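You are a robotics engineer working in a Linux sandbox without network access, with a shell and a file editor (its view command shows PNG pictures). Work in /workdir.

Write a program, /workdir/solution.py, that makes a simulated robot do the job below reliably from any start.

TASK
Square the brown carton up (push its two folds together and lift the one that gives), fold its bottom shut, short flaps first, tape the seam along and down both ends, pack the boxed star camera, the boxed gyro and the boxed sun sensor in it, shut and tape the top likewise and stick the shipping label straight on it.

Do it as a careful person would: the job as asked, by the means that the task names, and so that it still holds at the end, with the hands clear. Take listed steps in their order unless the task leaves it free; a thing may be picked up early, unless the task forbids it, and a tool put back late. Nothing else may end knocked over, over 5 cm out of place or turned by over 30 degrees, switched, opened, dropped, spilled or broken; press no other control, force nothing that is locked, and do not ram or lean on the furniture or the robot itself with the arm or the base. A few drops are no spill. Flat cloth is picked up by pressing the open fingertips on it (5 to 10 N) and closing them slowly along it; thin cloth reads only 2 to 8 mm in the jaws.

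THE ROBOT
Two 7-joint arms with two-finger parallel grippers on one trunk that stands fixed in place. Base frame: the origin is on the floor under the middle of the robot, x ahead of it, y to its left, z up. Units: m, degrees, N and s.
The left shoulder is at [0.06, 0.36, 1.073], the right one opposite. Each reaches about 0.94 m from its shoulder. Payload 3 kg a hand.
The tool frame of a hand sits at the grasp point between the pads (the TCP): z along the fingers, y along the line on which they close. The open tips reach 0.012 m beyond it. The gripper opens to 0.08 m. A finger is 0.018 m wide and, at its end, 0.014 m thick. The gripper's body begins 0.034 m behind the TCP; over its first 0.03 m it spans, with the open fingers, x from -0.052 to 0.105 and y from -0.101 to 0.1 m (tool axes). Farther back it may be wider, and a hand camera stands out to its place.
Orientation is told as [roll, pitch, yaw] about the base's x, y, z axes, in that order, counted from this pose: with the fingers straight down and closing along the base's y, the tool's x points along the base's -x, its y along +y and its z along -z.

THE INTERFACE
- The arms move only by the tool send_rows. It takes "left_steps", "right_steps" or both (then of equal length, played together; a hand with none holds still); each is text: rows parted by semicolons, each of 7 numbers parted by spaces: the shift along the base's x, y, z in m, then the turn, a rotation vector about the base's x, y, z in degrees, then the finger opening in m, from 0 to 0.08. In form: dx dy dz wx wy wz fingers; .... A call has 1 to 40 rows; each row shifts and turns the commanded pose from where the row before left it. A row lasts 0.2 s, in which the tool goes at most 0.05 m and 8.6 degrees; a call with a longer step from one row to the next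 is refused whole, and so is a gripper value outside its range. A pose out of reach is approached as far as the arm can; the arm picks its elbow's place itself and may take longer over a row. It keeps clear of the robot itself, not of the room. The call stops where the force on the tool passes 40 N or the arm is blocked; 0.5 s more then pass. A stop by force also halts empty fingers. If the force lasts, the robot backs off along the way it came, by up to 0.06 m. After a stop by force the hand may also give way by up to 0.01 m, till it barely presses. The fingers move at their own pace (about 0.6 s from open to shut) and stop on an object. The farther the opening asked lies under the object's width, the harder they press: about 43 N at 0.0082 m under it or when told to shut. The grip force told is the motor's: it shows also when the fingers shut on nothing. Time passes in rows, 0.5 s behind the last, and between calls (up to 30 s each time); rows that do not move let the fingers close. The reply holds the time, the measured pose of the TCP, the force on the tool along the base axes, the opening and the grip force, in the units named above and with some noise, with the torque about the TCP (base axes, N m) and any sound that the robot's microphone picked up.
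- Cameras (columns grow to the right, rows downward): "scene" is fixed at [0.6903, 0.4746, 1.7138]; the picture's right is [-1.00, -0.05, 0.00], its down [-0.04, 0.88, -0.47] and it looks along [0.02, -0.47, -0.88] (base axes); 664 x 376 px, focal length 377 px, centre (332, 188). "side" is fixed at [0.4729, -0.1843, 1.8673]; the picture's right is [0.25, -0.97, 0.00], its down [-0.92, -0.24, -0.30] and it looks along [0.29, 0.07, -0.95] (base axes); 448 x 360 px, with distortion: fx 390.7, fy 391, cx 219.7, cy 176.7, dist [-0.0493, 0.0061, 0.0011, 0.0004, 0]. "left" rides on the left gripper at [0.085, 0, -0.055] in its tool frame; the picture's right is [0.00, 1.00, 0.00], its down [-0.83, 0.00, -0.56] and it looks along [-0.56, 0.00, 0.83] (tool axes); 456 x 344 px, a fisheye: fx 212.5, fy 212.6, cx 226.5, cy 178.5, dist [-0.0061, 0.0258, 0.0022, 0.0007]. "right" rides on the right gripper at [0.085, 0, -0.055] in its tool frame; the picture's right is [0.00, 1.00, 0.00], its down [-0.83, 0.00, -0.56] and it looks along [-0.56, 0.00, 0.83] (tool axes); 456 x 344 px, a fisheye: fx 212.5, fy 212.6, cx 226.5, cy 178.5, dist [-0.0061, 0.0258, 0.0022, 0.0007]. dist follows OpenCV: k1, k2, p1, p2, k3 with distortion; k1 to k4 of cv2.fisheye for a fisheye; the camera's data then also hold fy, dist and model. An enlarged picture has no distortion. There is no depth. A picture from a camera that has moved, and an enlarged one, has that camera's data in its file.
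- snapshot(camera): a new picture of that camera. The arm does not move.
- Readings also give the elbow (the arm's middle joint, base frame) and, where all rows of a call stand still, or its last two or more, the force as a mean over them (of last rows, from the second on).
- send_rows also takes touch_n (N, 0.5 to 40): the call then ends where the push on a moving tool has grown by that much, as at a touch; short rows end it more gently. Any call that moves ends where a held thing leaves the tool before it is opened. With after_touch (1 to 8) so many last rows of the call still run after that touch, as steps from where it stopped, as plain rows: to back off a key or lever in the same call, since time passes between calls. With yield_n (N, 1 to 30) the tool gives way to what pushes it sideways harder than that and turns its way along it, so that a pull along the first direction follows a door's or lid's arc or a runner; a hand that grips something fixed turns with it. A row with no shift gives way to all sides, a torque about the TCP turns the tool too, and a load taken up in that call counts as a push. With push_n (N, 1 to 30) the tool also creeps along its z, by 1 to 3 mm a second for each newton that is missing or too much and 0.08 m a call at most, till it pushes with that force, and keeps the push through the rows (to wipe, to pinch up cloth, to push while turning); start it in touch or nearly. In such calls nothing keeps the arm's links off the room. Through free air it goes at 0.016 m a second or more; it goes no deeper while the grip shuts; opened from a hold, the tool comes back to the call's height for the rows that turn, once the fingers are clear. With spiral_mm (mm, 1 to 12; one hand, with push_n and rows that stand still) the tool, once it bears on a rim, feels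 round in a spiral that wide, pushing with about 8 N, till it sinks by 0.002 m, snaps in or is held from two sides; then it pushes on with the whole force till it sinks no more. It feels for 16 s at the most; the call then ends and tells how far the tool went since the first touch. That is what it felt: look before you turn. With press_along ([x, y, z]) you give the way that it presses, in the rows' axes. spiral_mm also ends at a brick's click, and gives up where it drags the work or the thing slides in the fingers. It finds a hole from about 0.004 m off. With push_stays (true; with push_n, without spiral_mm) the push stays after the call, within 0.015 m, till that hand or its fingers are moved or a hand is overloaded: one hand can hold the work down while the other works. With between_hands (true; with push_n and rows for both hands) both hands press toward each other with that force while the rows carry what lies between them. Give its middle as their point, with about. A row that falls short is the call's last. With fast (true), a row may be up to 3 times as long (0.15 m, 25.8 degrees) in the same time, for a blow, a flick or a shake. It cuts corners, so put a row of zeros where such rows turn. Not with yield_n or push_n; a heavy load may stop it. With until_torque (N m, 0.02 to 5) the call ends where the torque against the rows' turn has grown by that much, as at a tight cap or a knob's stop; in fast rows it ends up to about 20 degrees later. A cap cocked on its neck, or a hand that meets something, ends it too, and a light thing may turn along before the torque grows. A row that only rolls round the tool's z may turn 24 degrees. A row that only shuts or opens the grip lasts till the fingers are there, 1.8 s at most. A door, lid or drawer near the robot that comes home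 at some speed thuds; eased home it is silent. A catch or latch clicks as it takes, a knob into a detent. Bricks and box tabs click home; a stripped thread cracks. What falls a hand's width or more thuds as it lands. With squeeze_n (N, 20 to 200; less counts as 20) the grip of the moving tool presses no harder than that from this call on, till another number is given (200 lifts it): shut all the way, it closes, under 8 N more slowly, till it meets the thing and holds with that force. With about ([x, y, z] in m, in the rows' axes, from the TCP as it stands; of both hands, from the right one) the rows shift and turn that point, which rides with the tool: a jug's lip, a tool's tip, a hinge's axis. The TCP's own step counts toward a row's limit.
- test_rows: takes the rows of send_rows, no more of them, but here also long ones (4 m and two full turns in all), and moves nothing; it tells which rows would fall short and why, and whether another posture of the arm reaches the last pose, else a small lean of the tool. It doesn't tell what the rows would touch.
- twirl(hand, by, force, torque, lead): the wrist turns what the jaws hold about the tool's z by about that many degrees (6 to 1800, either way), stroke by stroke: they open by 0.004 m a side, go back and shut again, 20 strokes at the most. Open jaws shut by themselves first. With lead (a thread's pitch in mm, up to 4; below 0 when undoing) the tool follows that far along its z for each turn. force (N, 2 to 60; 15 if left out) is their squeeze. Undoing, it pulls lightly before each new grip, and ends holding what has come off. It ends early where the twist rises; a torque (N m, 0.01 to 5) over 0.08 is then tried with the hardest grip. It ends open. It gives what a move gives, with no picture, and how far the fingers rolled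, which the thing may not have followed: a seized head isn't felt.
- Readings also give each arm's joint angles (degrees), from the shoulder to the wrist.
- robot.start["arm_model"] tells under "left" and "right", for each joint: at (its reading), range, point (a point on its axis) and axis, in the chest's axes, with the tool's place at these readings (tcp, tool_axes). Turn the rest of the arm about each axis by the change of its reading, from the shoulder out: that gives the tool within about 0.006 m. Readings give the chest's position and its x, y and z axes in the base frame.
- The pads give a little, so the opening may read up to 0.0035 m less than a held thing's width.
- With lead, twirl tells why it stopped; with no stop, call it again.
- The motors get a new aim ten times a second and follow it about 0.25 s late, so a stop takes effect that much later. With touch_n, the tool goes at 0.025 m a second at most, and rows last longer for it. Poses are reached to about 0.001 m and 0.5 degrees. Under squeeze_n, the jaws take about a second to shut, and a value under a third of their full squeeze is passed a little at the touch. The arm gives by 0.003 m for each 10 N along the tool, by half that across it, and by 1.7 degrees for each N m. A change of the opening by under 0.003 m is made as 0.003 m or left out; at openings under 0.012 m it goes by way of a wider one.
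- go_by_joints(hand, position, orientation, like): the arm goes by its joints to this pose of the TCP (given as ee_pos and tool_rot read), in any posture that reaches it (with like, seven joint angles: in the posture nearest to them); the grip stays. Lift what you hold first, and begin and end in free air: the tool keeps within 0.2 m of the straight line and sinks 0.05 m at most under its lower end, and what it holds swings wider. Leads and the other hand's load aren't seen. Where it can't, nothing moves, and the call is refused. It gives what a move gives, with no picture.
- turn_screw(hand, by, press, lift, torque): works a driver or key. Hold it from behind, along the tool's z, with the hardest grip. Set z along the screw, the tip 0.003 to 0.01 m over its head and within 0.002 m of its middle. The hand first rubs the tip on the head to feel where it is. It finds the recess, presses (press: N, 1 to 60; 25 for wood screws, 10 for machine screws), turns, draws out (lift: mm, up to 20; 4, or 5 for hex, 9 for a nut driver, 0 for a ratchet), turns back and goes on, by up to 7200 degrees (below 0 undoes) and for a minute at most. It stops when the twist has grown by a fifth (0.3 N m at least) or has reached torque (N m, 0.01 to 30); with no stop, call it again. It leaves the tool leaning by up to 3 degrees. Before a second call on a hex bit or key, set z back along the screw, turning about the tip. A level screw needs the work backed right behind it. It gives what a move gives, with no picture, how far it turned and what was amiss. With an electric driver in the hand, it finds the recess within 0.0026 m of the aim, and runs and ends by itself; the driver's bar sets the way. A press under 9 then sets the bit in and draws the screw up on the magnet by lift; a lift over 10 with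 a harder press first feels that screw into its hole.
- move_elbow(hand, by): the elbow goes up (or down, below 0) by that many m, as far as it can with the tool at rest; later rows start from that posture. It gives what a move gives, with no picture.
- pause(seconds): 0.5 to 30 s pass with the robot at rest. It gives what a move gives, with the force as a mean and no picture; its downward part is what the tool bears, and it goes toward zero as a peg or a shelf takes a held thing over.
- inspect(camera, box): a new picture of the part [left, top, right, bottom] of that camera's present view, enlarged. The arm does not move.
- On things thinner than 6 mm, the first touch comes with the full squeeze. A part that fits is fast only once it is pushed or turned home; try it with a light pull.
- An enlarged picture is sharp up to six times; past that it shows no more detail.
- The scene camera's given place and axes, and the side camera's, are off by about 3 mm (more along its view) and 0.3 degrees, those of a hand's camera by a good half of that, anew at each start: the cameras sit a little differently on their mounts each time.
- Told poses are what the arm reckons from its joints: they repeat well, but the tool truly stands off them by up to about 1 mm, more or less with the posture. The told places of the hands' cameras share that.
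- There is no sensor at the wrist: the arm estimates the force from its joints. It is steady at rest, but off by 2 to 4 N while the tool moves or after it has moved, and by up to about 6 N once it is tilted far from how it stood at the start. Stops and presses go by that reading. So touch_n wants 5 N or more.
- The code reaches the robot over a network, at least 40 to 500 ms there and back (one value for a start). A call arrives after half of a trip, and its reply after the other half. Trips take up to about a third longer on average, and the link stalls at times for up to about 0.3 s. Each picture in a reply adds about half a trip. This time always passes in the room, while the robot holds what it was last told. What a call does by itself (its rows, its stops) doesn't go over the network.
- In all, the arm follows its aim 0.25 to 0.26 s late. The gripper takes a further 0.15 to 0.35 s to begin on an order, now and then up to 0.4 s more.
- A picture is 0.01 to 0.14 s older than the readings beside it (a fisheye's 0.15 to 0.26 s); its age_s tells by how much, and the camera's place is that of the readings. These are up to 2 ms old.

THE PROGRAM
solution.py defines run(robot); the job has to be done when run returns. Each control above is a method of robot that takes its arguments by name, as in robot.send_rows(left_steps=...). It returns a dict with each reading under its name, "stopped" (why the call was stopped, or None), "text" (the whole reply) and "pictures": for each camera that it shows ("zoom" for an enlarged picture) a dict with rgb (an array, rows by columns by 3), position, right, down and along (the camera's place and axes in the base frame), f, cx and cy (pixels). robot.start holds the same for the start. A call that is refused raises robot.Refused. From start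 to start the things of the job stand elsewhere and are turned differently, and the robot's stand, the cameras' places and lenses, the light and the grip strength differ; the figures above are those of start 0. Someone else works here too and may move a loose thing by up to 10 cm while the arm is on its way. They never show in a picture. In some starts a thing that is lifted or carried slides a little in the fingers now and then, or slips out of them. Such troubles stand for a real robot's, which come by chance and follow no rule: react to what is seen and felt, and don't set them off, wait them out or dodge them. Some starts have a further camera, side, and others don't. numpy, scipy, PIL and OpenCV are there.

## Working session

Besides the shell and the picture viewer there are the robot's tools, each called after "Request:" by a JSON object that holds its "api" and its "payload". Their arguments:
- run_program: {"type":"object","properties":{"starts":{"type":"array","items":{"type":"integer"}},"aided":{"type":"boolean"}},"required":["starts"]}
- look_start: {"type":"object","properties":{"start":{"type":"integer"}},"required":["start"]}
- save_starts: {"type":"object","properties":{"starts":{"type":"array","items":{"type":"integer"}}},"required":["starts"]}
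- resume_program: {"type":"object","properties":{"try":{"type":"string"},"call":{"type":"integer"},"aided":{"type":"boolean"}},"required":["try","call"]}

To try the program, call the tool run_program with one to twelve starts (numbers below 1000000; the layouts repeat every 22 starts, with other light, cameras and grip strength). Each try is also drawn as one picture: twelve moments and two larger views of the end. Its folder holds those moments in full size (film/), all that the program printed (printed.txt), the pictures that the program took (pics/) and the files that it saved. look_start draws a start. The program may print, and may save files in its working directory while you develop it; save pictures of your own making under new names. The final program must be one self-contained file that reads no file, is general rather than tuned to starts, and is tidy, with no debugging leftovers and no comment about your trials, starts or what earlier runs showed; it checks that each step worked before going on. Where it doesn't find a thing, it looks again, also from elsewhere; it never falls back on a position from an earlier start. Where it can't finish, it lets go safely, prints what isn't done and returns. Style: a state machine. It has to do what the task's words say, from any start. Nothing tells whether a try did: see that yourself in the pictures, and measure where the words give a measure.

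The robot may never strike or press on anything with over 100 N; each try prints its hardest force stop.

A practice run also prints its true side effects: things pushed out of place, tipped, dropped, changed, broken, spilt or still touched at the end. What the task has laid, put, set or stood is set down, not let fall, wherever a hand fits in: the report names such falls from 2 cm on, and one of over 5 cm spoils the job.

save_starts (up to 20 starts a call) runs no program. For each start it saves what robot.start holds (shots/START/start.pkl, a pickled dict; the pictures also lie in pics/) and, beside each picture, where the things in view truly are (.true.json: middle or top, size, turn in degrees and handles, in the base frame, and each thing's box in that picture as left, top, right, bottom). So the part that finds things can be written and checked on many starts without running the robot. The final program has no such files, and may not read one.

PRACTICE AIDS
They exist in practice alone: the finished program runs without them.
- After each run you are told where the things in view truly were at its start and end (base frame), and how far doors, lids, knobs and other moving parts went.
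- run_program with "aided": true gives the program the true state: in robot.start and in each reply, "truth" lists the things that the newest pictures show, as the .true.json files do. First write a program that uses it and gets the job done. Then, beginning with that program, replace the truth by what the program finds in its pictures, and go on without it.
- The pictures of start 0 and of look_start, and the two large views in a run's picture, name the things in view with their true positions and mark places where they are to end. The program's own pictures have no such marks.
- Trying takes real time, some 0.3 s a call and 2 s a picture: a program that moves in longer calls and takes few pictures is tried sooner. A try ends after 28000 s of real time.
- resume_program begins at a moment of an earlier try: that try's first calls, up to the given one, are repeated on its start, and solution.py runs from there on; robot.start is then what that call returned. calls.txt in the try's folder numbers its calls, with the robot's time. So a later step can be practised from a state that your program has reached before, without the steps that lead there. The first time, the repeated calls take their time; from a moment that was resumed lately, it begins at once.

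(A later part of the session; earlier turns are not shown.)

```bash
cd /workdir && cat src/2_vision.py src/3_things.py
```

```text
# ---------------------------------------------------------------- seeing

def ramp(x, middle, width):
    return np.clip((x - middle) / width + 0.5, 0, 1)


class Picture:
    """One picture of a hand camera, with a map from 0 to 1 for each colour of interest."""

    def __init__(self, data, hidden, white=None):
        self.rgb = cv2.GaussianBlur(np.asarray(data["rgb"], np.float32), (0, 0), 0.6)
        self.eye = np.array(data["position"], float)
        self.axes = nearest_rotation(np.column_stack([data["right"], data["down"], data["along"]]))
        self.focal, self.centre = vec(data["f"], data.get("fy", data["f"])), vec(data["cx"], data["cy"])
        self.fisheye = data.get("model") == "fisheye"
        self.dist = np.array(data["dist"], float) if data.get("dist") is not None else np.zeros(5)
        self.hidden = hidden
        self.white = self.table_colour() if white is None else white
        self.maps = self.colour_maps()

    def project(self, points):
        """Pixel places of points, with the pixels' middles at whole numbers."""
        x, y, z = np.moveaxis((points - self.eye) @ self.axes, -1, 0)
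        k, r = self.dist, np.hypot(x, y) + 1e-12
        if self.fisheye:
            t = np.arctan2(r, z)
            scale = t * (1 + k[0] * t ** 2 + k[1] * t ** 4 + k[2] * t ** 6 + k[3] * t ** 8) / r
        else:
            z = z.clip(1e-3)
            scale = (1 + k[0] * (r / z) ** 2 + k[1] * (r / z) ** 4) / z
        return np.stack([x * scale, y * scale], -1) * self.focal + self.centre - 0.5

    def sample(self, image, points):
        """The image's values at a grid of points, zero outside the picture."""
        uv = self.project(points).astype(np.float32)
        return cv2.remap(image, uv[..., 0], uv[..., 1], cv2.INTER_LINEAR)

    def table_colour(self):
        colours = self.sample(self.rgb, table_grid(0.55, 0.88, -0.55, 0.55, 0.01)).reshape(-1, 3)
        plain = (colours.max(1) > 60) & (colours.min(1) > 0.7 * colours.max(1))
        return np.median(colours[plain], axis=0)

    def colour_maps(self):
        r, g, b = np.moveaxis((self.rgb + 2) / (self.white + 2), -1, 0)
        greenness, warmth = (2 * g - r - b) / (r + g + b), (r - b) / (r + b)
        lit = (self.rgb.max(2) > 12).astype(np.float32)
        maps = {"red": ramp(-greenness, 0.135, 0.1) * (warmth > 0.08),
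                "green": ramp(greenness, 0.11, 0.08) * (g > r) * (g > b),
                "yellow": ramp(greenness, 0.075, 0.05) * (r >= g) * (warmth > 0.12),
                "blue": ramp(-warmth, 0.21, 0.1) * (b > g)}
        vivid = cv2.dilate(np.max(list(maps.values()), axis=0).astype(np.float32), np.ones((3, 3)))
        maps["card"] = ramp(warmth, 0.12, 0.08) * (1 - vivid)
        maps["dark"] = ramp(-(r + g + b) / 3, -0.62, 0.2) * ramp(-warmth, -0.03, 0.06) * (1 - vivid)
        maps["paper"] = 1 - ramp(warmth, 0.11, 0.08) * (1 - maps["red"])
        maps = {name: (m * lit).astype(np.float32) for name, m in maps.items()}
        for name in ("green", "yellow", "blue"):
            maps[name] = filled(maps[name])
        maps["vivid"] = np.max([maps[name] for name in ("red", "green", "yellow", "blue")], axis=0)
        maps["lit"], maps["warmth"] = cv2.erode(lit, np.ones((5, 5))), warmth.astype(np.float32)
        return maps

    def spots(self, colour, height, least_area, most_area=1.0, hidden=()):
        """Places of the colour's patches over the table, taken to lie at this height, the largest first."""
        step = 0.004
        grid = table_grid(0.46, 1.1, -0.72, 0.66, step) + UP * height
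        patches = (self.sample(self.maps[colour], grid) > 0.5) & ~hits(self.eye, grid, [*self.hidden, *hidden])
        _, _, stats, middles = cv2.connectedComponentsWithStats(patches.astype(np.uint8))
        areas = stats[1:, cv2.CC_STAT_AREA] * step ** 2
        return [grid[int(middles[1 + i, 1]), int(middles[1 + i, 0]), :2] for i in np.argsort(-areas)
                if least_area <= areas[i] <= most_area]


def table_grid(x0, x1, y0, y1, step):
    x, y = np.meshgrid(np.arange(x0, x1, step), np.arange(y0, y1, step))
    return np.stack([x, y, np.full_like(x, TABLE)], -1)


def filled(colour_map):
    """The map with each patch filled out to its convex outline, so that a box's white sticker counts too."""
    patches = cv2.morphologyEx((colour_map > 0.5).astype(np.uint8), cv2.MORPH_CLOSE, np.ones((3, 3)))
    inside = np.zeros_like(patches)
    for outline in cv2.findContours(patches, cv2.RETR_EXTERNAL, cv2.CHAIN_APPROX_SIMPLE)[0]:
        cv2.fillConvexPoly(inside, cv2.convexHull(outline), 1)
    return np.maximum(colour_map, cv2.erode(inside, np.ones((3, 3))))


def hits(eye, points, blocks, margin=0.003):
    """Whether the rays from the eye through the points meet any of the blocks."""
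    hit = np.zeros(points.shape[:-1], bool)
    rays = (points - eye).astype(np.float32)
    for b in blocks:
        origin, per = (eye - b.centre) @ b.R, 1 / (rays @ b.R.astype(np.float32) + 1e-9)
        middle, span = -origin.astype(np.float32) * per, (b.half + margin).astype(np.float32) * np.abs(per)
        enter, leave = middle - span, middle + span
        enter = np.maximum(np.maximum(enter[..., 0], enter[..., 1]), enter[..., 2])
        hit |= np.minimum(np.minimum(leave[..., 0], leave[..., 1]), leave[..., 2]) > np.maximum(enter, 0)
    return hit


class Window:
    """The part of a picture round a thing, as a pinhole view that scores outlines drawn into it.

    A pixel scores +1 for a colour that it has, -1 for one that it lacks, and 0 where something else is in the way.
    """

    SIZE = 240

    def __init__(self, picture, middle, radius, colours, hidden, decoys):
        distance = np.linalg.norm(middle - picture.eye)
        self.eye, self.axes = picture.eye, axes_from((middle - picture.eye) / distance, picture.axes[:, 1] + 1e-3)
        reach = min(radius / np.sqrt(max(distance ** 2 - radius ** 2, 1e-6)), 1.5)
        self.focal = self.SIZE / 2 / reach
        self.pixel = distance / self.focal
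        u, v = np.meshgrid(*[np.arange(self.SIZE) - self.SIZE / 2] * 2)
        points = self.eye + np.stack([u, v, np.full_like(u, self.focal)], -1) @ self.axes.T * self.pixel

        def covered(blocks):
            coarse = hits(self.eye, points[::2, ::2], blocks).astype(np.uint8)
            return cv2.resize(cv2.dilate(coarse, np.ones((2, 2))), u.shape, interpolation=cv2.INTER_NEAREST) > 0

        known = (picture.sample(picture.maps["lit"], points) > 0.9) & ~covered(picture.hidden + hidden)
        vivid, decoy = picture.sample(picture.maps["vivid"], points), covered(decoys)
        self.scores = {}
        for colour in colours:
            has = picture.sample(picture.maps[colour], points)
            score = (2 * has - 1) * known * (1 - (vivid - has).clip(0))
            score[decoy] = score[decoy].clip(None, 0)
            self.scores[colour] = cv2.GaussianBlur(score.astype(np.float32), (0, 0), 1.0)

    def masks(self, parts):
        """Where each colour shows when the convex parts are painted in their order."""
        seen = (np.vstack([points for _, points in parts]) - self.eye) @ self.axes
        uv = (seen[:, :2] / seen[:, 2:].clip(0.01) * self.focal + self.SIZE / 2).clip(-2000, 2000)
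        uv, first = np.rint(uv * 16).astype(np.int32), 0
        canvas, numbers = np.zeros((self.SIZE, self.SIZE), np.uint8), {c: i + 1 for i, c in enumerate(self.scores)}
        for colour, points in parts:
            cv2.fillConvexPoly(canvas, cv2.convexHull(uv[first:first + len(points)]), numbers.get(colour, 0), shift=4)
            first += len(points)
        return {colour: canvas == number for colour, number in numbers.items()}

    def score(self, parts):
        return sum(self.scores[c][mask].sum() for c, mask in self.masks(parts).items()) * self.pixel ** 2

    def agreement(self, parts):
        """Areas that agree with the outline, that disagree in and just round it, and of the whole outline."""
        right = wrong = whole = 0
        for colour, mask in self.masks(parts).items():
            score = self.scores[colour]
            around = (cv2.dilate(mask.astype(np.uint8), np.ones((21, 21))) > 0) & ~mask
            right += score[mask].clip(0).sum()
            wrong += score[around].clip(0).sum() - score[mask].clip(None, 0).sum()
            whole += mask.sum()
        return vec(right, wrong, whole) * self.pixel ** 2


Fit = namedtuple("Fit", "x match seen")


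def climb(value, x, steps, halvings):
    """Pattern search for the greatest value near x."""
    x, steps = np.array(x, float), np.array(steps, float)
    best = value(x)
    for _ in range(halvings):
        for _ in range(12):
            before = x
            for move in np.diag(steps)[steps > 0]:
                for trial in (x + move, x - move):
                    if (v := value(trial)) > best:
                        x, best = trial, v
                        break
            if x is before:
                break
            if (v := value(2 * x - before)) > best:
                x, best = 2 * x - before, v
        steps = steps / 2
    return best, x


def fit(pictures, shape, guesses, steps, hidden=(), decoys=(), roam=0.04):
    """The parameters with which shape(x), a list of coloured convex parts, best explains the pictures."""
    def windows(xs, margin):
        parts = [part for x in xs for part in shape(x)]
        points = np.vstack([p for _, p in parts])
        middle = (points.min(0) + points.max(0)) / 2
        radius = np.linalg.norm(points - middle, axis=1).max() + margin
        colours = sorted({c for c, _ in parts if c})
        return [Window(p, middle, radius, colours, list(hidden), list(decoys)) for p in pictures]

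    def valuer(views, guess):
        def value(x):
            parts = shape(x)
            return sum(w.score(parts) for w in views) - 3e-6 * np.abs((x - guess)[free] / steps[free]).sum()
        return value

    guesses, steps = np.array(guesses, float), np.array(steps, float)
    free = steps > 0
    views = windows(guesses, roam)
    x = max((climb(valuer(views, g), g, steps, 3) for g in guesses), key=lambda found: found[0])[1]
    views = windows([x], 0.015)
    x = climb(valuer(views, x), x, steps / 4, 5)[1]
    areas = np.array([w.agreement(shape(x)) for w in views])
    right, wrong, _ = areas.sum(0)
    return Fit(x, right / (right + wrong + 1e-9), (areas[:, 0] / (areas[:, 2] + 1e-9)).max())



class Outline:
    """The edge of a held thing's colour as the hand's camera saw it at the grip, to tell how it has slipped since."""

    STEPS = vec(0.004, 0.004, 4)

    def __init__(self, picture, pose, colour, part):
        self.colour = colour
        self.tool = Pose((pose.p - picture.eye) @ picture.axes, picture.axes.T @ pose.R, 0)
        points = skin([part._replace(half=part.half + 0.003)], 0.0015)
        depths = self.depths(picture, self.edges(picture), points)
        on_edge = np.abs(depths) < 0.8
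        self.points, self.gripped = (points[on_edge] - pose.p) @ pose.R, depths[on_edge]

    def edges(self, picture):
        """How many pixels deep each pixel lies in the colour, below zero outside it."""
        inside = (picture.maps[self.colour] > 0.5).astype(np.uint8)
        return cv2.distanceTransform(inside, cv2.DIST_L2, 5) - cv2.distanceTransform(1 - inside, cv2.DIST_L2, 5)

    @staticmethod
    def depths(picture, edges, points):
        lit, depths = (picture.sample(image, points[None])[0] for image in (picture.maps["lit"], edges))
        return np.where((lit > 0.99) & ~hits(picture.eye, points, picture.hidden, 0.002), depths, np.nan)

    def slip(self, picture):
        """The thing's shift along the tool's x and z and its turn between the pads; None if it is not seen there."""
        edges = self.edges(picture)
        pose = Pose(picture.eye + picture.axes @ self.tool.p, picture.axes @ self.tool.R, 0)

        def value(slip):
            held = slipped(pose, slip)
            errors = self.depths(picture, edges, held.p + self.points @ held.R.T) - self.gripped
            return -np.nan_to_num(np.log1p(errors ** 2), nan=1.5).mean() - 0.03 * np.abs(slip / self.STEPS).sum()

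        guesses = itertools.product((0,), (0, -0.006, 0.006), (0, -6, 6, -15, 15))
        best, slip = max((climb(value, guess, self.STEPS, 6) for guess in guesses), key=lambda found: found[0])
        return slip if best > -2.2 else None


# ---------------------------------------------------------------- the things on the table

Box = namedtuple("Box", "colour size")
BOXES = {"gyro": Box("blue", vec(0.075, 0.052, 0.04)), "sun sensor": Box("yellow", vec(0.07, 0.045, 0.032)),
         "star camera": Box("green", vec(0.095, 0.052, 0.042))}
HALF_LENGTH, HALF_WIDTH, CARD, FLAP = 0.11, 0.075, 0.0035, 0.075
HALF_TUBE = 0.1265
RIM = {"bottom": TABLE + 0.1735, "top": TABLE + 0.0995}
FEEDER_TOP, LABEL_HEIGHT = TABLE + 0.075, RIM["top"] + 0.006
LABEL_THIRD, LABEL_HALF_WIDTH = 0.038, 0.038
GUN_HUB = vec(0.036, 0.0085, 0)
LOOSE_THINGS = ("tape gun", "label feeder", *BOXES)
CIRCLE = np.array([vec(cos(a), sin(a), 0) for a in range(0, 360, 15)])


def placed(x, height=TABLE):
    """Origin and axes of a thing whose parameters begin with x, y and turn."""
    return vec(x[0], x[1], height), rot_z(x[2])


def box_blocks(name, x):
    size = BOXES[name].size
    return [block(*placed(x, x[3]), size * (-0.5, -0.5, 0), size * (0.5, 0.5, 1))]


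def box_shape(name, x):
    return [(BOXES[name].colour, corners(box_blocks(name, x)[0]))]


def gun_blocks(x):
    return [block(*placed(x), (-0.153, -0.028, 0.013), (-0.026, -0.006, 0.045)),
            block(*placed(x), (-0.002, -0.046, 0), (0.074, 0.063, 0.056)),
            block(*placed(x), (-0.018, -0.03, 0), (0.09, 0.047, 0.056)),
            block(*placed(x), (-0.04, -0.063, 0), (0.154, -0.005, 0.056))]


def gun_shape(x):
    origin, M = placed(x)
    hub = origin + M @ GUN_HUB
    roll = np.vstack([hub + CIRCLE * 0.054 + UP * z for z in (0.005, 0.053)])
    return [("red", corners(gun_blocks(x)[0])), (None, roll), ("red", hub + CIRCLE * 0.037 + UP * 0.056)]


def label_corners(origin, M):
    """The flat label, with its barcode end toward -x of these axes."""
    half = vec(1.5 * LABEL_THIRD, LABEL_HALF_WIDTH, 0)
    return corners(block(origin, M, -half, half))


def feeder_blocks(x):
    return [block(*placed(x), (-0.03, -0.06, 0), (0.085, 0.06, 0.074)),
            block(*placed(x), (-0.057, -0.038, 0.07), (0, 0.038, 0.075))]


def feeder_shape(x):
    label = placed(x, FEEDER_TOP)
    return [("dark", corners(feeder_blocks(x)[0])), (None, label_corners(*label)),
            ("red", corners(block(*label, (-0.0115, -0.0335, 0), (0.0045, 0.0335, 0))))]


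def leaflet_plane(x):
    origin, M = placed(x, TABLE + 0.133)
    return origin, M @ rot_y(36)


def leaflet_blocks(x):
    return [block(*leaflet_plane(x), (-0.005, -0.21, -0.165), (0.01, 0.21, 0.165))]


def leaflet_shape(x):
    return [("card", corners(block(*leaflet_plane(x), (0, low, -0.148), (0, high, -0.078))))
            for low, high in ((0.06, 0.145), (-0.153, -0.052))]


def tube_ring(x):
    """The four folds of the carton lying on a long wall (middle x[:2]), opened from flat by the angle x[3]."""
    origin, M = placed(x)
    half = M[:, 1] * (HALF_LENGTH + CARD * sin(x[3]))
    rise = 2 * HALF_WIDTH * (UP * sin(x[3]) - M[:, 1] * cos(x[3])) + UP * 2 * CARD
    return np.array([origin - half, origin + half, origin + half + rise, origin - half + rise])


def tube_shape(x):
    ring, along = tube_ring(x), rot_z(x[2])[:, 0] * HALF_TUBE
    return [("card", np.vstack([ring[[i - 1, i]] + along, ring[[i - 1, i]] - along])) for i in range(4)]


def tube_blocks(x):
    origin, M = placed(x)
    ring = (tube_ring(x) - origin) @ M
    return [block(origin, M, ring.min(0) - (HALF_TUBE, 0, 0), ring.max(0) + (HALF_TUBE, 0, 0))]


def on_end_blocks(x):
    """The carton standing on a short wall (walls' middle x[:2]), its open end toward -x of its axes."""
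    return [block(*placed(x), (-HALF_TUBE, -HALF_WIDTH - CARD, 0), (0.058, HALF_WIDTH + CARD, 2 * (HALF_LENGTH + CARD)))]


def on_end_shape(x):
    return [("card", corners(on_end_blocks(x)[0]))]


def standing_shape(end, x):
    """The carton with this end up. x: middle, turn, shear, and how far the short and the long flaps lean in.

    The seam runs along y of its axes; of each pair of flaps, the one on the positive side comes first.
    """
    rim, M = placed(x, RIM[end])
    seam, across = M[:, 1], rot_z(x[2] + x[3])[:, 0]
    ring = np.array([i * (HALF_LENGTH + CARD) * seam + j * (HALF_WIDTH + CARD) * across for i in (-1, 1) for j in (-1, 1)])
    parts = [np.vstack([ring + rim + UP * CARD, ring + placed(x)[0]])]
    for lean, side in zip(x[4:6], (1, -1)):
        edge = rim + side * (HALF_LENGTH + CARD / 2) * seam + np.outer((-1, 1), across * HALF_WIDTH)
        parts.append(np.vstack([edge, edge + FLAP * (UP * cos(lean) - side * seam * sin(lean))]))
    for lean, side in zip(x[6:8], (1, -1)):
        edge = rim + UP * CARD + side * (HALF_WIDTH + CARD / 2) * across + np.outer((-1, 1), seam * HALF_LENGTH)
        parts.append(np.vstack([edge, edge + FLAP * (UP * cos(lean) - side * M[:, 0] * sin(lean))]))
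    return [("card", points) for points in parts]


def standing_blocks(end, x):
    origin, M = placed(x)
    parts = [(points - origin) @ M for _, points in standing_shape(end, x)]
    return [block(origin, M, points.min(0), points.max(0)) for points in parts]


def label_on(x):
    """Where the label lies on the shut carton. Its place and turn on the top follow the carton's own parameters."""
    middle, M = placed(x)
    return vec(*(middle + M[:, :2] @ x[8:10])[:2], x[2] - 90 + x[10])


def labelled_shape(x):
    return standing_shape("top", x) + [("paper", label_corners(*placed(label_on(x), LABEL_HEIGHT)))]


Model = namedtuple("Model", "shape blocks steps")
MODELS = {"tape gun": Model(gun_shape, gun_blocks, (0.01, 0.01, 6)),
          "label feeder": Model(feeder_shape, feeder_blocks, (0.008, 0.008, 8)),
          "leaflet": Model(leaflet_shape, leaflet_blocks, (0.01, 0.02, 5)),
          **{name: Model(partial(box_shape, name), partial(box_blocks, name), (0.01, 0.01, 15, 0)) for name in BOXES},
          "flat": Model(tube_shape, tube_blocks, (0.015, 0.015, 6, 0)),
          "lying": Model(tube_shape, tube_blocks, (0.01, 0.01, 4, 8)),
          "on end": Model(on_end_shape, on_end_blocks, (0.01, 0.01, 4)),
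          **{end: Model(partial(standing_shape, end), partial(standing_blocks, end), (0.008, 0.008, 4, 2, 12, 12, 12, 12))
             for end in RIM},
          "labelled": Model(labelled_shape, partial(standing_blocks, "top"), (0.008, 0.008, 4, 2, 0, 0, 0, 0, 0.01, 0.01, 6))}


def first_guesses(name, pictures, hidden):
    """For each place where the thing's colour shows, some parameters to start a fit from."""
    def spots(colour, height, *areas):
        return distinct([spot for p in pictures for spot in p.spots(colour, height, *areas, hidden=hidden)[:3]])

    if name in BOXES:
        colour, size = BOXES[name]
        return [[(*spot, turn, TABLE) for turn in (0, 45, 90, 135)] for spot in spots(colour, size[2] * 0.8, 6e-4)]
    if name == "tape gun":
        return [[(*(spot - rot_z(turn)[:2] @ GUN_HUB), turn) for turn in range(-180, 180, 30)]
                for spot in spots("red", 0.05, 2.5e-3)]
    if name == "label feeder":
        return [[(*spot, turn) for turn in range(-180, 180, 45)] for spot in spots("red", FEEDER_TOP - TABLE, 3e-4, 2e-3)]
    if name == "leaflet":
        return [[(*(spot + (0.067, side)), 0)] for spot in spots("card", 0.04, 2e-3, 0.012) for side in (0.1, -0.1)]
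    return [[(*(spot + 0.075 * rot_z(turn)[:2, 1]), turn, 2) for turn in (0, -30, 30)] for spot in spots("card", 0.01, 0.03)]


def find(name, pictures, hidden=(), decoys=(), near=None):
    """Parameters of the thing, or of the carton in this form, from a fit near a place or anywhere; None if unseen."""
    groups = first_guesses(name, pictures, hidden) if near is None else [near]
    fits = [fit(pictures, MODELS[name].shape, guesses, MODELS[name].steps, hidden, decoys) for guesses in groups]
    if name == "leaflet":
        return best_fit([f for f in fits if f.x[0] > 0.9 and abs(f.x[2]) < 40], 0.5, 0.2)
    return best_fit(fits, 0.7 if name in LOOSE_THINGS else 0.85 if name == "labelled" else 0.9)


def distinct(spots, apart=0.04):
    kept = []
    for spot in spots:
        if all(np.linalg.norm(spot - other) > apart for other in kept):
            kept.append(spot)
    return kept


def best_fit(fits, match, seen=0.4):
    """Parameters of the best of the fits that explain the pictures well enough, or None."""
    good = [f for f in fits if f.match > match and f.seen > seen]
    return max(good, key=lambda f: f.match * f.seen).x if good else None


def taped_shares(pictures, top, M):
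    """How much of the far end, the seam and the near end looks warmer than the card beside it, as tape does."""
    across, seam = M[:, 0], M[:, 1]
    ends = [(top + seam * side * (HALF_LENGTH + CARD) - np.outer(np.linspace(0.01, 0.04, 12), UP), seam * side)
            for side in (-1, 1)]
    shares = []
    for line, normal in (ends[0], (top + np.outer(np.linspace(-0.1, 0.1, 40), seam), UP), ends[1]):
        taped = np.zeros(len(line), bool)
        for p in pictures:
            if unit(p.eye - line[0]) @ normal > 0.2:
                warmth = p.sample(p.maps["warmth"], line + across * vec(-0.055, 0.055, -0.01, 0.01)[:, None, None])
                taped |= warmth[2:].min(0) > warmth[:2].mean(0) + 0.06
        shares.append(taped.mean())
    return shares
```

```bash
cd /workdir && cat src/4_body.py src/5_paths.py
```

```text
# ---------------------------------------------------------------- moving

class Knock(Trouble):
    """An arm has run into something, which is not to be repeated often."""


def trouble_from(stop):
    return Knock(stop) if "limit" in stop or "blocked" in stop else Trouble(stop)


def solo(hand, *poses):
    return [{hand: pose} for pose in poses]


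def both_shifted(step, up=0.0, outward=0.0):
    return {hand: shifted(pose, UP * up + LEFT * SIDE[hand] * outward) for hand, pose in step.items()}


class Body:
    """The robot. A step of a move gives a pose for one hand or for both."""

    ROW_TIME = 0.2
    SAFE_HEIGHT = 1.07

    def __init__(self, robot):
        self.robot, self.readings = robot, dict(robot.start)
        self.arms = {hand: Arm(robot.start, hand) for hand in HANDS}
        self.aim = {hand: gripping(self.pose(hand), OPEN) for hand in HANDS}
        self.load = {hand: np.empty((0, 3)) for hand in HANDS}
        self.white, self.heard = {}, ""

    def pose(self, hand):
        turn = Rotation.from_euler("xyz", self.readings[hand + "_tool_rot"], degrees=True).as_matrix()
        return Pose(vec(*self.readings[hand + "_ee_pos"]), turn @ FINGERS_DOWN, self.readings[hand + "_grip_width"])

    def joints(self, hand):
        return vec(*self.readings[hand + "_joint angles"])

    def force(self, hand):
        return vec(*self.readings[hand + "_force"])

    def blocks(self, hand):
        return hand_blocks(self.pose(hand)) + self.arms[hand].link_blocks(self.joints(hand))

    def wait(self, seconds):
        self.readings.update(self.robot.pause(seconds=seconds))

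    def look(self, *hands):
        return [self.picture(hand, self.robot.snapshot(camera=hand)["pictures"][hand]) for hand in hands]

    def picture(self, hand, data):
        picture = Picture(data, hand_blocks(self.pose(hand), camera=False) + self.blocks(OTHER[hand]),
                          self.white.get(hand))
        self.white[hand] = picture.white
        return picture

    def move(self, steps, speed=0.24, spin=42, dwell=0, touch=None):
        """Go straight from step to step. With touch, tell whether a push of that many newtons ended the move."""
        paths = {hand: [self.aim[hand]] for hand in HANDS if any(hand in step for step in steps)}
        for step in steps:
            ends = {hand: step.get(hand, path[-1]) for hand, path in paths.items()}
            n = max(strides(paths[h][-1], ends[h], speed * self.ROW_TIME, spin * self.ROW_TIME) for h in paths)
            for hand, path in paths.items():
                path += divided(path[-1], ends[hand], n)
        for path in paths.values():
            path += path[-1:] * dwell
        for first in range(0, len(path) - 1, 40):
            if self.send({hand: path[first:first + 41] for hand, path in paths.items()}, touch):
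                return True
        return False

    def holds(self, hand):
        return len(self.load[hand]) > 0

    def send(self, paths, touch):
        def row(hand, a, b):
            return " ".join(f"{v:.5f}" for v in (*(b.p - a.p), *rot_vector(b.R @ a.R.T), 0 if self.holds(hand) else b.grip))

        rows = {hand + "_steps": "; ".join(map(partial(row, hand), path, path[1:])) for hand, path in paths.items()}
        reply = self.robot.send_rows(**rows, **({"touch_n": touch} if touch else {}))
        self.readings.update(reply)
        self.heard = " ".join(line for line in reply["text"].splitlines() if line.startswith("heard"))
        self.aim.update({hand: path[-1] for hand, path in paths.items()})
        short = any(np.linalg.norm(self.pose(hand).p - self.aim[hand].p) > 0.025 for hand in paths)
        if not reply["stopped"] and not short:
            return False
        self.aim = {hand: gripping(self.pose(hand), self.aim[hand].grip) for hand in HANDS}
        if touch and "as much as was asked" in (reply["stopped"] or ""):
            return True
        raise trouble_from(reply["stopped"] or "a pose is out of reach")

    def set_grip(self, hand, grip):
        self.move(solo(hand, gripping(self.aim[hand], grip)), dwell=3)

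    def let_go(self, hand, opening):
        self.load[hand] = np.empty((0, 3))
        self.set_grip(hand, opening)

    def back_off(self):
        """Free the hands from whatever they touch and raise them. A hand that holds something goes straight up."""
        for hand in HANDS:
            if not self.holds(hand):
                self.set_grip(hand, min(self.pose(hand).grip + 0.015, OPEN))
        self.move([{hand: shifted(aim, UP * 0.025 - aim.R[:, 2] * (0 if self.holds(hand) else 0.02))
                    for hand, aim in self.aim.items()}], speed=0.05)
        self.move([{hand: self.arms[hand].lifted(aim, self.SAFE_HEIGHT) for hand, aim in self.aim.items()}], speed=0.12)

    def go_by_joints(self, hand, pose, like, splits=3):
        """Go to the pose in a posture like this one; in two legs where the tool would dip or the robot finds no way."""
        arm = self.arms[hand]
        postures = np.linspace(self.joints(hand), like, 13)
        heights = [arm.forward(q)[0][2] for q in postures]
        level = min(heights[0], heights[-1])
        if splits < 2 or min(heights) > level - 0.03:
            try:
                return self.swing_to(hand, pose, like)
            except self.robot.Refused:
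                if not splits:
                    raise
        self.go_by_joints(hand, arm.lifted(Pose(*arm.forward(postures[6])[:2], 0), level), postures[6], splits - 1)
        self.go_by_joints(hand, pose, like, splits - 1)

    def swing_to(self, hand, pose, like):
        angles = Rotation.from_matrix(pose.R @ FINGERS_DOWN).as_euler("xyz", degrees=True)
        reply = self.robot.go_by_joints(hand=hand, position=pose.p.tolist(), orientation=angles.tolist(),
                                        like=[float(a) for a in like])
        self.readings.update(reply)
        arrived = not reply["stopped"] and strides(self.pose(hand), pose, 0.004, 2) == 1
        self.aim[hand] = gripping(pose if arrived else self.pose(hand), self.aim[hand].grip)
        if reply["stopped"]:
            raise trouble_from(reply["stopped"])

    def swept(self, hand, poses):
        return np.vstack([hand_points(poses)] + [pose.p + self.load[hand] @ pose.R.T for pose in poses])

    def route(self, hand, goal, obstacles):
        """Three poses that lead to the goal, as low as is clear of the obstacles."""
        start, arm = self.aim[hand], self.arms[hand]
        needed = min(0.03, clearance(self.swept(hand, [start, goal]), obstacles)) - 0.004
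        for height in (0, 0.92, 0.97, 1.02, 1.07, 1.12):
            route = [arm.lifted(start, height), arm.lifted(goal, height), goal]
            if clearance(self.swept(hand, densely([start, *route])), obstacles) >= needed:
                break
        return route

    def travel(self, goals, obstacles, like=None):
        """Bring the hands to their goals through free air, by the joints where rows would end in a poor posture."""
        routes = {}
        for hand, goal in goals.items():
            arm, route = self.arms[hand], self.route(hand, goal, obstacles)
            best = arm.posture(goal) if like is None else arm.inverse(goal, like, ease=0)
            if best is None:
                raise Trouble("a pose is out of reach")
            reached = arm.follow(self.joints(hand), route)
            if reached is None or like is not None or arm.strain(reached) > arm.strain(best) + 2:
                self.change_posture(hand, goal, best)
                route = self.route(hand, goal, obstacles)
            routes[hand] = route
        self.move([{hand: route[i] for hand, route in routes.items()} for i in range(3)])
        self.aim.update({hand: gripping(self.pose(hand), goal.grip) for hand, goal in goals.items()})

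    def change_posture(self, hand, goal, posture):
        """High above the table, go by the joints to a pose from which rows lead to the goal in this posture."""
        def ways_aloft(pose, q):
            for outward in (0.25, 0.1, -1):
                x, y, z = pose.p
                aloft = Pose(vec(min(x, 0.72), SIDE[hand] * max(SIDE[hand] * y, outward), max(z, self.SAFE_HEIGHT)), *pose[1:])
                way = [arm.lifted(pose, 0.95), arm.drawn_in(aloft)]
                reached = arm.follow(q, way)
                if reached is not None:
                    return way, reached
            return [arm.lifted(pose, 1.0)], q

        arm = self.arms[hand]
        self.move(solo(hand, *ways_aloft(self.aim[hand], self.joints(hand))[0]))
        way, like = ways_aloft(goal, posture)
        self.go_by_joints(hand, way[-1], like)

    def keep_posture(self, hand, like=None):
        """Where the arm has drifted from its best posture, or from the one asked for, bring it back in place."""
        arm, pose, q = self.arms[hand], self.aim[hand], self.joints(hand)
        best = arm.posture(pose) if like is None else arm.inverse(pose, like, ease=0)
        if best is not None and (arm.strain(q) > arm.strain(best) + 1.5 if like is None else np.abs(q - best).max() > 20):
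            self.go_by_joints(hand, pose, best)


# ---------------------------------------------------------------- how the hands work the carton

WORK_X = 0.66
PACKING_PLACE = vec(0.625, 0, 0)
TAPE_X, TAPE_TURN = 0.643, 72
SHUT = 0.0075
FLOOR = TABLE + 0.005
LABEL_PLACE = vec(-0.03, 0.01, 0)
GUN_GRIP = vec(-0.037, -0.0165, 0.029)
GUN_ROLLER = vec(-0.1795, -0.0335, 0)
TAPE_POSTURE = vec(-47, 54, 59, 88, 61, 52, 90)
PINCH_SWING, PINCH_TO_CREASE = 32, 0.024
PINCH_POSTURE = vec(-20, 50, 30, 100, -125, 50, 20)

Packing = namedtuple("Packing", "long_grip lean overhang across floor")
PACKING = {"gyro": Packing(False, 28, 0.025, 0.012, 0.0), "sun sensor": Packing(True, 28, 0.0, -0.032, 0.0),
           "star camera": Packing(False, 12, 0.008, 0.02, BOXES["gyro"].size[2])}


def touching(point, normal, R, grip, finger=0):
    """Pose in which the fingertips, or only the one on the given side, touch a face at this point."""
    tip = point + normal * (0.009 * abs(normal @ R[:, 0]) + 0.007 * abs(finger * normal @ R[:, 1]))
    return Pose(tip - R @ vec(0, finger * (grip / 2 + 0.007), 0.012), R, grip)


def back_at(point, R, grip, depth=0.012):
    """Pose with the fingers' side that faces away from the camera at the point."""
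    return Pose(point - R @ vec(-0.009, 0, depth), R, grip)


Squaring = namedtuple("Squaring", "opening roll left_tilt right_tilt squeeze lift slid")
SLIDING = [Squaring(2, 0, -22, 22, -0.008, 0, 0), Squaring(2, 0, -22, 22, 0.002, 0, 0), Squaring(2, 0, -22, 22, 0.002, 0, 1),
           Squaring(2, 0, -22, 22, -0.004, 0, 1), Squaring(2, 0, 10, 10, -0.004, 0, 1), Squaring(2, 0, 10, 10, 0.01, 0, 1)]
OPENING = [Squaring(*stage, 1) for stage in (
    (2, 0, 10, 10, 0.01, 0), (10, 0, 10, 10, 0.01, 0), (30, 0, 10, 15, 0.005, 0), (55, 2, 14, 20, 0.002, 0),
    (90, 15, 28, 20, 0, 0.005), (115, 32, 33, 13, 0, 0.01), (134, 48, 36, 3, 0, 0.01))]
EASING = OPENING[-1:] + [Squaring(*stage, 1) for stage in (
    (115, 30, 35, 13, 0, 0.003), (100, 14, 36, 20, 0, 0), (90, 8, 33, 20, 0, 0), (85, 8, 30, 20, -0.02, 0))]


def squaring_step(x, work_y, stage):
    """The hands on the two folds of the carton that lay at x: it slides, opens, and rolls over its right edge."""
    origin, M = placed(x[:3] + (vec(WORK_X, work_y, 0) - x[:3]) * stage.slid)
    left = M[:, 1]
    edge = origin + left * (0.1 * sin(stage.roll) ** 2 - HALF_LENGTH) + UP * (CARD + stage.lift)
    low = edge + 2 * HALF_LENGTH * (left * cos(stage.roll) + UP * sin(stage.roll))
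    rise = stage.opening - stage.roll
    high = edge + 2 * HALF_WIDTH * (UP * sin(rise) - left * cos(rise)) + UP * CARD
    push = unit(high - low) * stage.squeeze
    return {"left": back_at(low + push, leaning(left, -stage.left_tilt), 0.04),
            "right": back_at(high - push, leaning(-left, stage.right_tilt), 0.04, 0.004)}


def squaring_steps(x, work_y, stages, parts=4):
    return [squaring_step(x, work_y, Squaring(*between))
            for a, b in zip(stages, stages[1:]) for between in np.linspace(a, b, parts + 1)[1:]]


Tipping = namedtuple("Tipping", "half start end turn roll height")


def tipping(form, x, work_y):
    """How both hands, pressing on two walls, turn the carton that is in this form a quarter away from the robot."""
    if form == "lying":
        ring = tube_ring(x)
        return Tipping(HALF_LENGTH + CARD, ring.mean(0), vec(WORK_X, work_y, TABLE + 0.1255), x[2], 35, TABLE + 0.16)
    if form == "bottom":
        return Tipping(HALF_WIDTH + CARD, placed(x, TABLE + 0.126)[0], vec(WORK_X + 0.01, work_y, TABLE + 0.1135),
                       x[2] - 90, 30, TABLE + 0.185)
    origin, M = placed(x, TABLE + 0.1135)
    return Tipping(HALF_WIDTH + CARD, origin - M[:, 0] * 0.025, vec(WORK_X + 0.01, work_y, TABLE + 0.079), x[2], 35,
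                   TABLE + 0.175)


def tipping_step(tip, share, gap, height=None, lift=0.0):
    middle = tip.start + (tip.end - tip.start) * share
    middle[2] = (height or middle[2]) + lift
    M = rot_z(tip.turn * (1 - share)) @ rot_y(90 * share - tip.roll)
    return {hand: back_at(middle + M[:, 1] * side * (tip.half + gap), M @ leaning(LEFT * side, -45), 0.03)
            for hand, side in SIDE.items()}


def short_flap_step(rim, M, angle, radius, tilt, gap=0.0):
    """Each hand's inner finger on the outside of a short flap that leans in by the angle."""
    step = {}
    for hand, side in SIDE.items():
        out = M[:, 1] * side
        normal = out * cos(angle) + UP * sin(angle)
        point = rim + out * HALF_LENGTH + (UP * cos(angle) - out * sin(angle)) * radius + normal * (CARD + gap)
        step[hand] = touching(point, normal, axes_from(-UP * cos(tilt) - out * sin(tilt), M[:, 1]), OPEN, -side)
    return step


def long_flap_step(rim, M, angle, radius, tilt, gap=0.0, inside=False):
    """Each hand's fingertips on the outside or the inside of a long flap that leans in by the angle."""
    step = {}
    for hand, side in SIDE.items():
        out = M[:, 0] * side
        normal = (out * cos(angle) + UP * sin(angle)) * (-1 if inside else 1)
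        point = rim + UP * 0.004 + out * HALF_WIDTH + (UP * cos(angle) - out * sin(angle)) * radius
        point += normal * (gap if inside else gap + CARD)
        step[hand] = touching(point, normal, leaning(out, -tilt), 0.06 if inside else OPEN)
    return step


def shutting(top, M, angle, press=0.0):
    """One fingertip on each long flap near the seam's end, following their arcs so as not to shove the carton."""
    radius, seam = 0.05, M[:, 1]
    up = radius * cos(angle) + CARD * (sin(angle) - 1) - press
    opening = 2 * (HALF_WIDTH - radius * sin(angle) + CARD * cos(angle))
    return touching(top + seam * 0.075 + UP * up, UP, leaning(seam, -30), min(opening, OPEN))


def flap_pinch(rim, turn, short, angle, grip, back=0.0):
    """The fingers astride the middle of the short flap on the seam's positive end, or of the negative long flap."""
    out = rot_z(turn) @ (LEFT if short else -AHEAD)
    hinge = rim + (out * HALF_LENGTH if short else out * HALF_WIDTH + UP * 0.004)
    along, normal = UP * cos(angle) - out * sin(angle), out * cos(angle) + UP * sin(angle)
    return Pose(hinge + normal * CARD / 2 + along * (0.065 + back), axes_from(-along, -normal if short else normal), grip)


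def gun_grip(x, grip):
    origin, M = placed(x)
    return Pose(origin + M @ GUN_GRIP, leaning(-M[:, 0]), grip)


def taping_pose(top, M, along, up, angle):
    """The gun's roller at this place on the seam's plane, with the gun's nose swung forward by the angle."""
    nose, side = M[:, 1] * sin(angle) - UP * cos(angle), -M[:, 1] * cos(angle) - UP * sin(angle)
    R = np.column_stack([-nose, side, np.cross(-nose, side)])
    return Pose(top + M[:, 1] * along + UP * up - R @ GUN_ROLLER, R, 0.0)


def box_grip(name, x, toward, lean, overhang, grip):
    """The fingers on a box's sides near its top, with its middle behind them by the overhang."""
    return Pose(placed(x, x[3] + BOXES[name].size[2] - 0.006)[0] + toward * overhang, leaning(toward, lean), grip)


class BoxGrip(namedtuple("BoxGrip", "hand turn lean overhang roll")):
    """A way to hold a box: the hand's turn against the box's length, its lean, and its place along the box.

    A hand that is rolled toward one finger reaches farther.
    """

    def width(self, name):
        return BOXES[name].size[0 if self.turn % 180 else 1]

    def pose(self, name, x):
        toward, opening = rot_z(x[2] + self.turn)[:, 0], min(self.width(name) + 0.022, OPEN)
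        return rolled(box_grip(name, x, toward, self.lean, self.overhang, opening), self.roll)

    def way(self, name, x):
        """The poses on the way down to the box. Where it barely fits, one finger goes first and nudges it."""
        pose = self.pose(name, x)
        if pose.grip - self.width(name) > 0.008:
            return [shifted(pose, UP * 0.045), pose]
        across = pose.R[:, 1]
        first = shifted(rolled(pose, 11), UP * 0.018 - across * 0.003)
        return [shifted(first, UP * 0.03 - across * 0.005), shifted(first, across * -0.005), shifted(first, across * 0.005),
                shifted(pose, UP * 0.01 + across * 0.005), shifted(pose, across * 0.0025)]

    def unease(self, name):
        return abs(self.lean) / 30 + abs(self.overhang) * 40 + abs(self.roll) / 7 + 3 * (self.width(name) > 0.072)


def rolled(pose, angle):
    """The pose tipped so that the finger on the positive side is the higher one."""
    return Pose(pose.p, Rotation.from_rotvec(np.cross(pose.R[:, 1], UP) * angle, degrees=True).as_matrix() @ pose.R, pose.grip)


def packing_grips(name):
    way = PACKING[name]
    return [BoxGrip(hand, turn + 90 * way.long_grip, way.lean, way.overhang, 0) for hand in HANDS for turn in (0, 180)]


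def moving_grips(name):
    length, width, _ = BOXES[name].size
    spans = {0: length, 180: length, **({90: width, 270: width} if length < OPEN else {})}
    return [BoxGrip(hand, turn, lean, side * (span / 2 - 0.012), roll) for hand in HANDS for turn, span in spans.items()
            for lean in range(-50, 51, 10) for side in (-1, 0, 1) for roll in ((0,) if turn % 180 or lean else (0, -15, 15))]


def pinching(tip, ahead, pitch, grip):
    """The fingers one above the other with their tips at this place, in a plane that slopes down ahead by the pitch.

    They come from the side within that plane, which keeps the wrist bent.
    """
    R = axes_from(ahead * cos(pitch) - UP * sin(pitch), UP) @ rot_y(PINCH_SWING)
    return Pose(tip - R[:, 2] * 0.012, R, grip)


def peeling(feeder, back, up, grip, pitch=36):
    """The fingers at the label's end that stands out from the feeder."""
    middle, M = placed(feeder, FEEDER_TOP)
    return pinching(middle - M[:, 0] * (0.019 + back) + UP * up, M[:, 0], pitch, grip)


def laying(x, slope, pitch, up=0.0, grip=0.0, back=0.0):
    """The hand that holds the label's near end while the rest slopes down to where it will lie at x."""
    middle, M = placed(x, LABEL_HEIGHT + up)
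    ahead = M[:, 0]
    crease = middle + (ahead * 1.5 + (UP * sin(slope) - ahead * cos(slope)) * 2) * LABEL_THIRD
    return pinching(crease + (UP * sin(pitch) - ahead * cos(pitch)) * (PINCH_TO_CREASE + back), ahead, pitch, grip)


def held_label_shape(pose, x):
    """The label's two free thirds. x: its slip in the fingers, and how far each third bends up from their plane."""
    held = slipped(pose, x[:3])
    across, up, ahead = (held.R @ rot_y(-PINCH_SWING)).T
    edge = held.p + held.R[:, 2] * 0.012 + ahead * PINCH_TO_CREASE + np.outer((-1, 1), across * LABEL_HALF_WIDTH)
    parts = []
    for bend in x[3:]:
        before, edge = edge, edge + (ahead * cos(bend) + up * sin(bend)) * LABEL_THIRD
        parts.append(("paper", np.vstack([before, edge])))
    return parts


def pressing(x, along, up, lean=0):
    """Both fingertips over the label that lies at x."""
    middle, M = placed(x, LABEL_HEIGHT + up)
    return touching(middle + M[:, 0] * along, UP, leaning(M[:, 0], lean), 0.03)


def low_points(steps):
    points = hand_points([pose for step in steps for pose in step.values()])
    return points[points[:, 2] < TABLE + 0.11]


def tipping_room(form, x):
    tip = tipping(form, x, x[1])
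    return np.vstack([low_points([tipping_step(tip, share, gap) for share in (0, 1) for gap in (0, 0.02)]), turning_room(x)])


def squaring_room(work_y):
    """Points that the hands and the carton pass close over the table while it is squared up at this place."""
    x = vec(WORK_X, work_y, 0, 2)
    return np.vstack([low_points(squaring_steps(x, work_y, SLIDING[2:] + OPENING + EASING, 1)), skin(tube_blocks(x)),
                      tipping_room("lying", x + (0, 0, 0, 80))])


def upending_room(upend_y):
    return tipping_room("on end", vec(WORK_X, upend_y, 0))


def turning_room(x):
    return np.vstack([placed(x)[0] + CIRCLE * radius + UP * 0.03 for radius in (0.03, 0.06, 0.09, 0.12, 0.145)])


def sliding_room(x, work_y):
    carton = [tube_blocks(x + (vec(WORK_X, work_y, 0, x[3]) - x) * share)[0] for share in (0, 0.5)]
    return np.vstack([low_points(squaring_steps(x, work_y, SLIDING[:3], 3) + [squaring_step(x, work_y, SLIDING[0])]),
                      skin(carton)])
```

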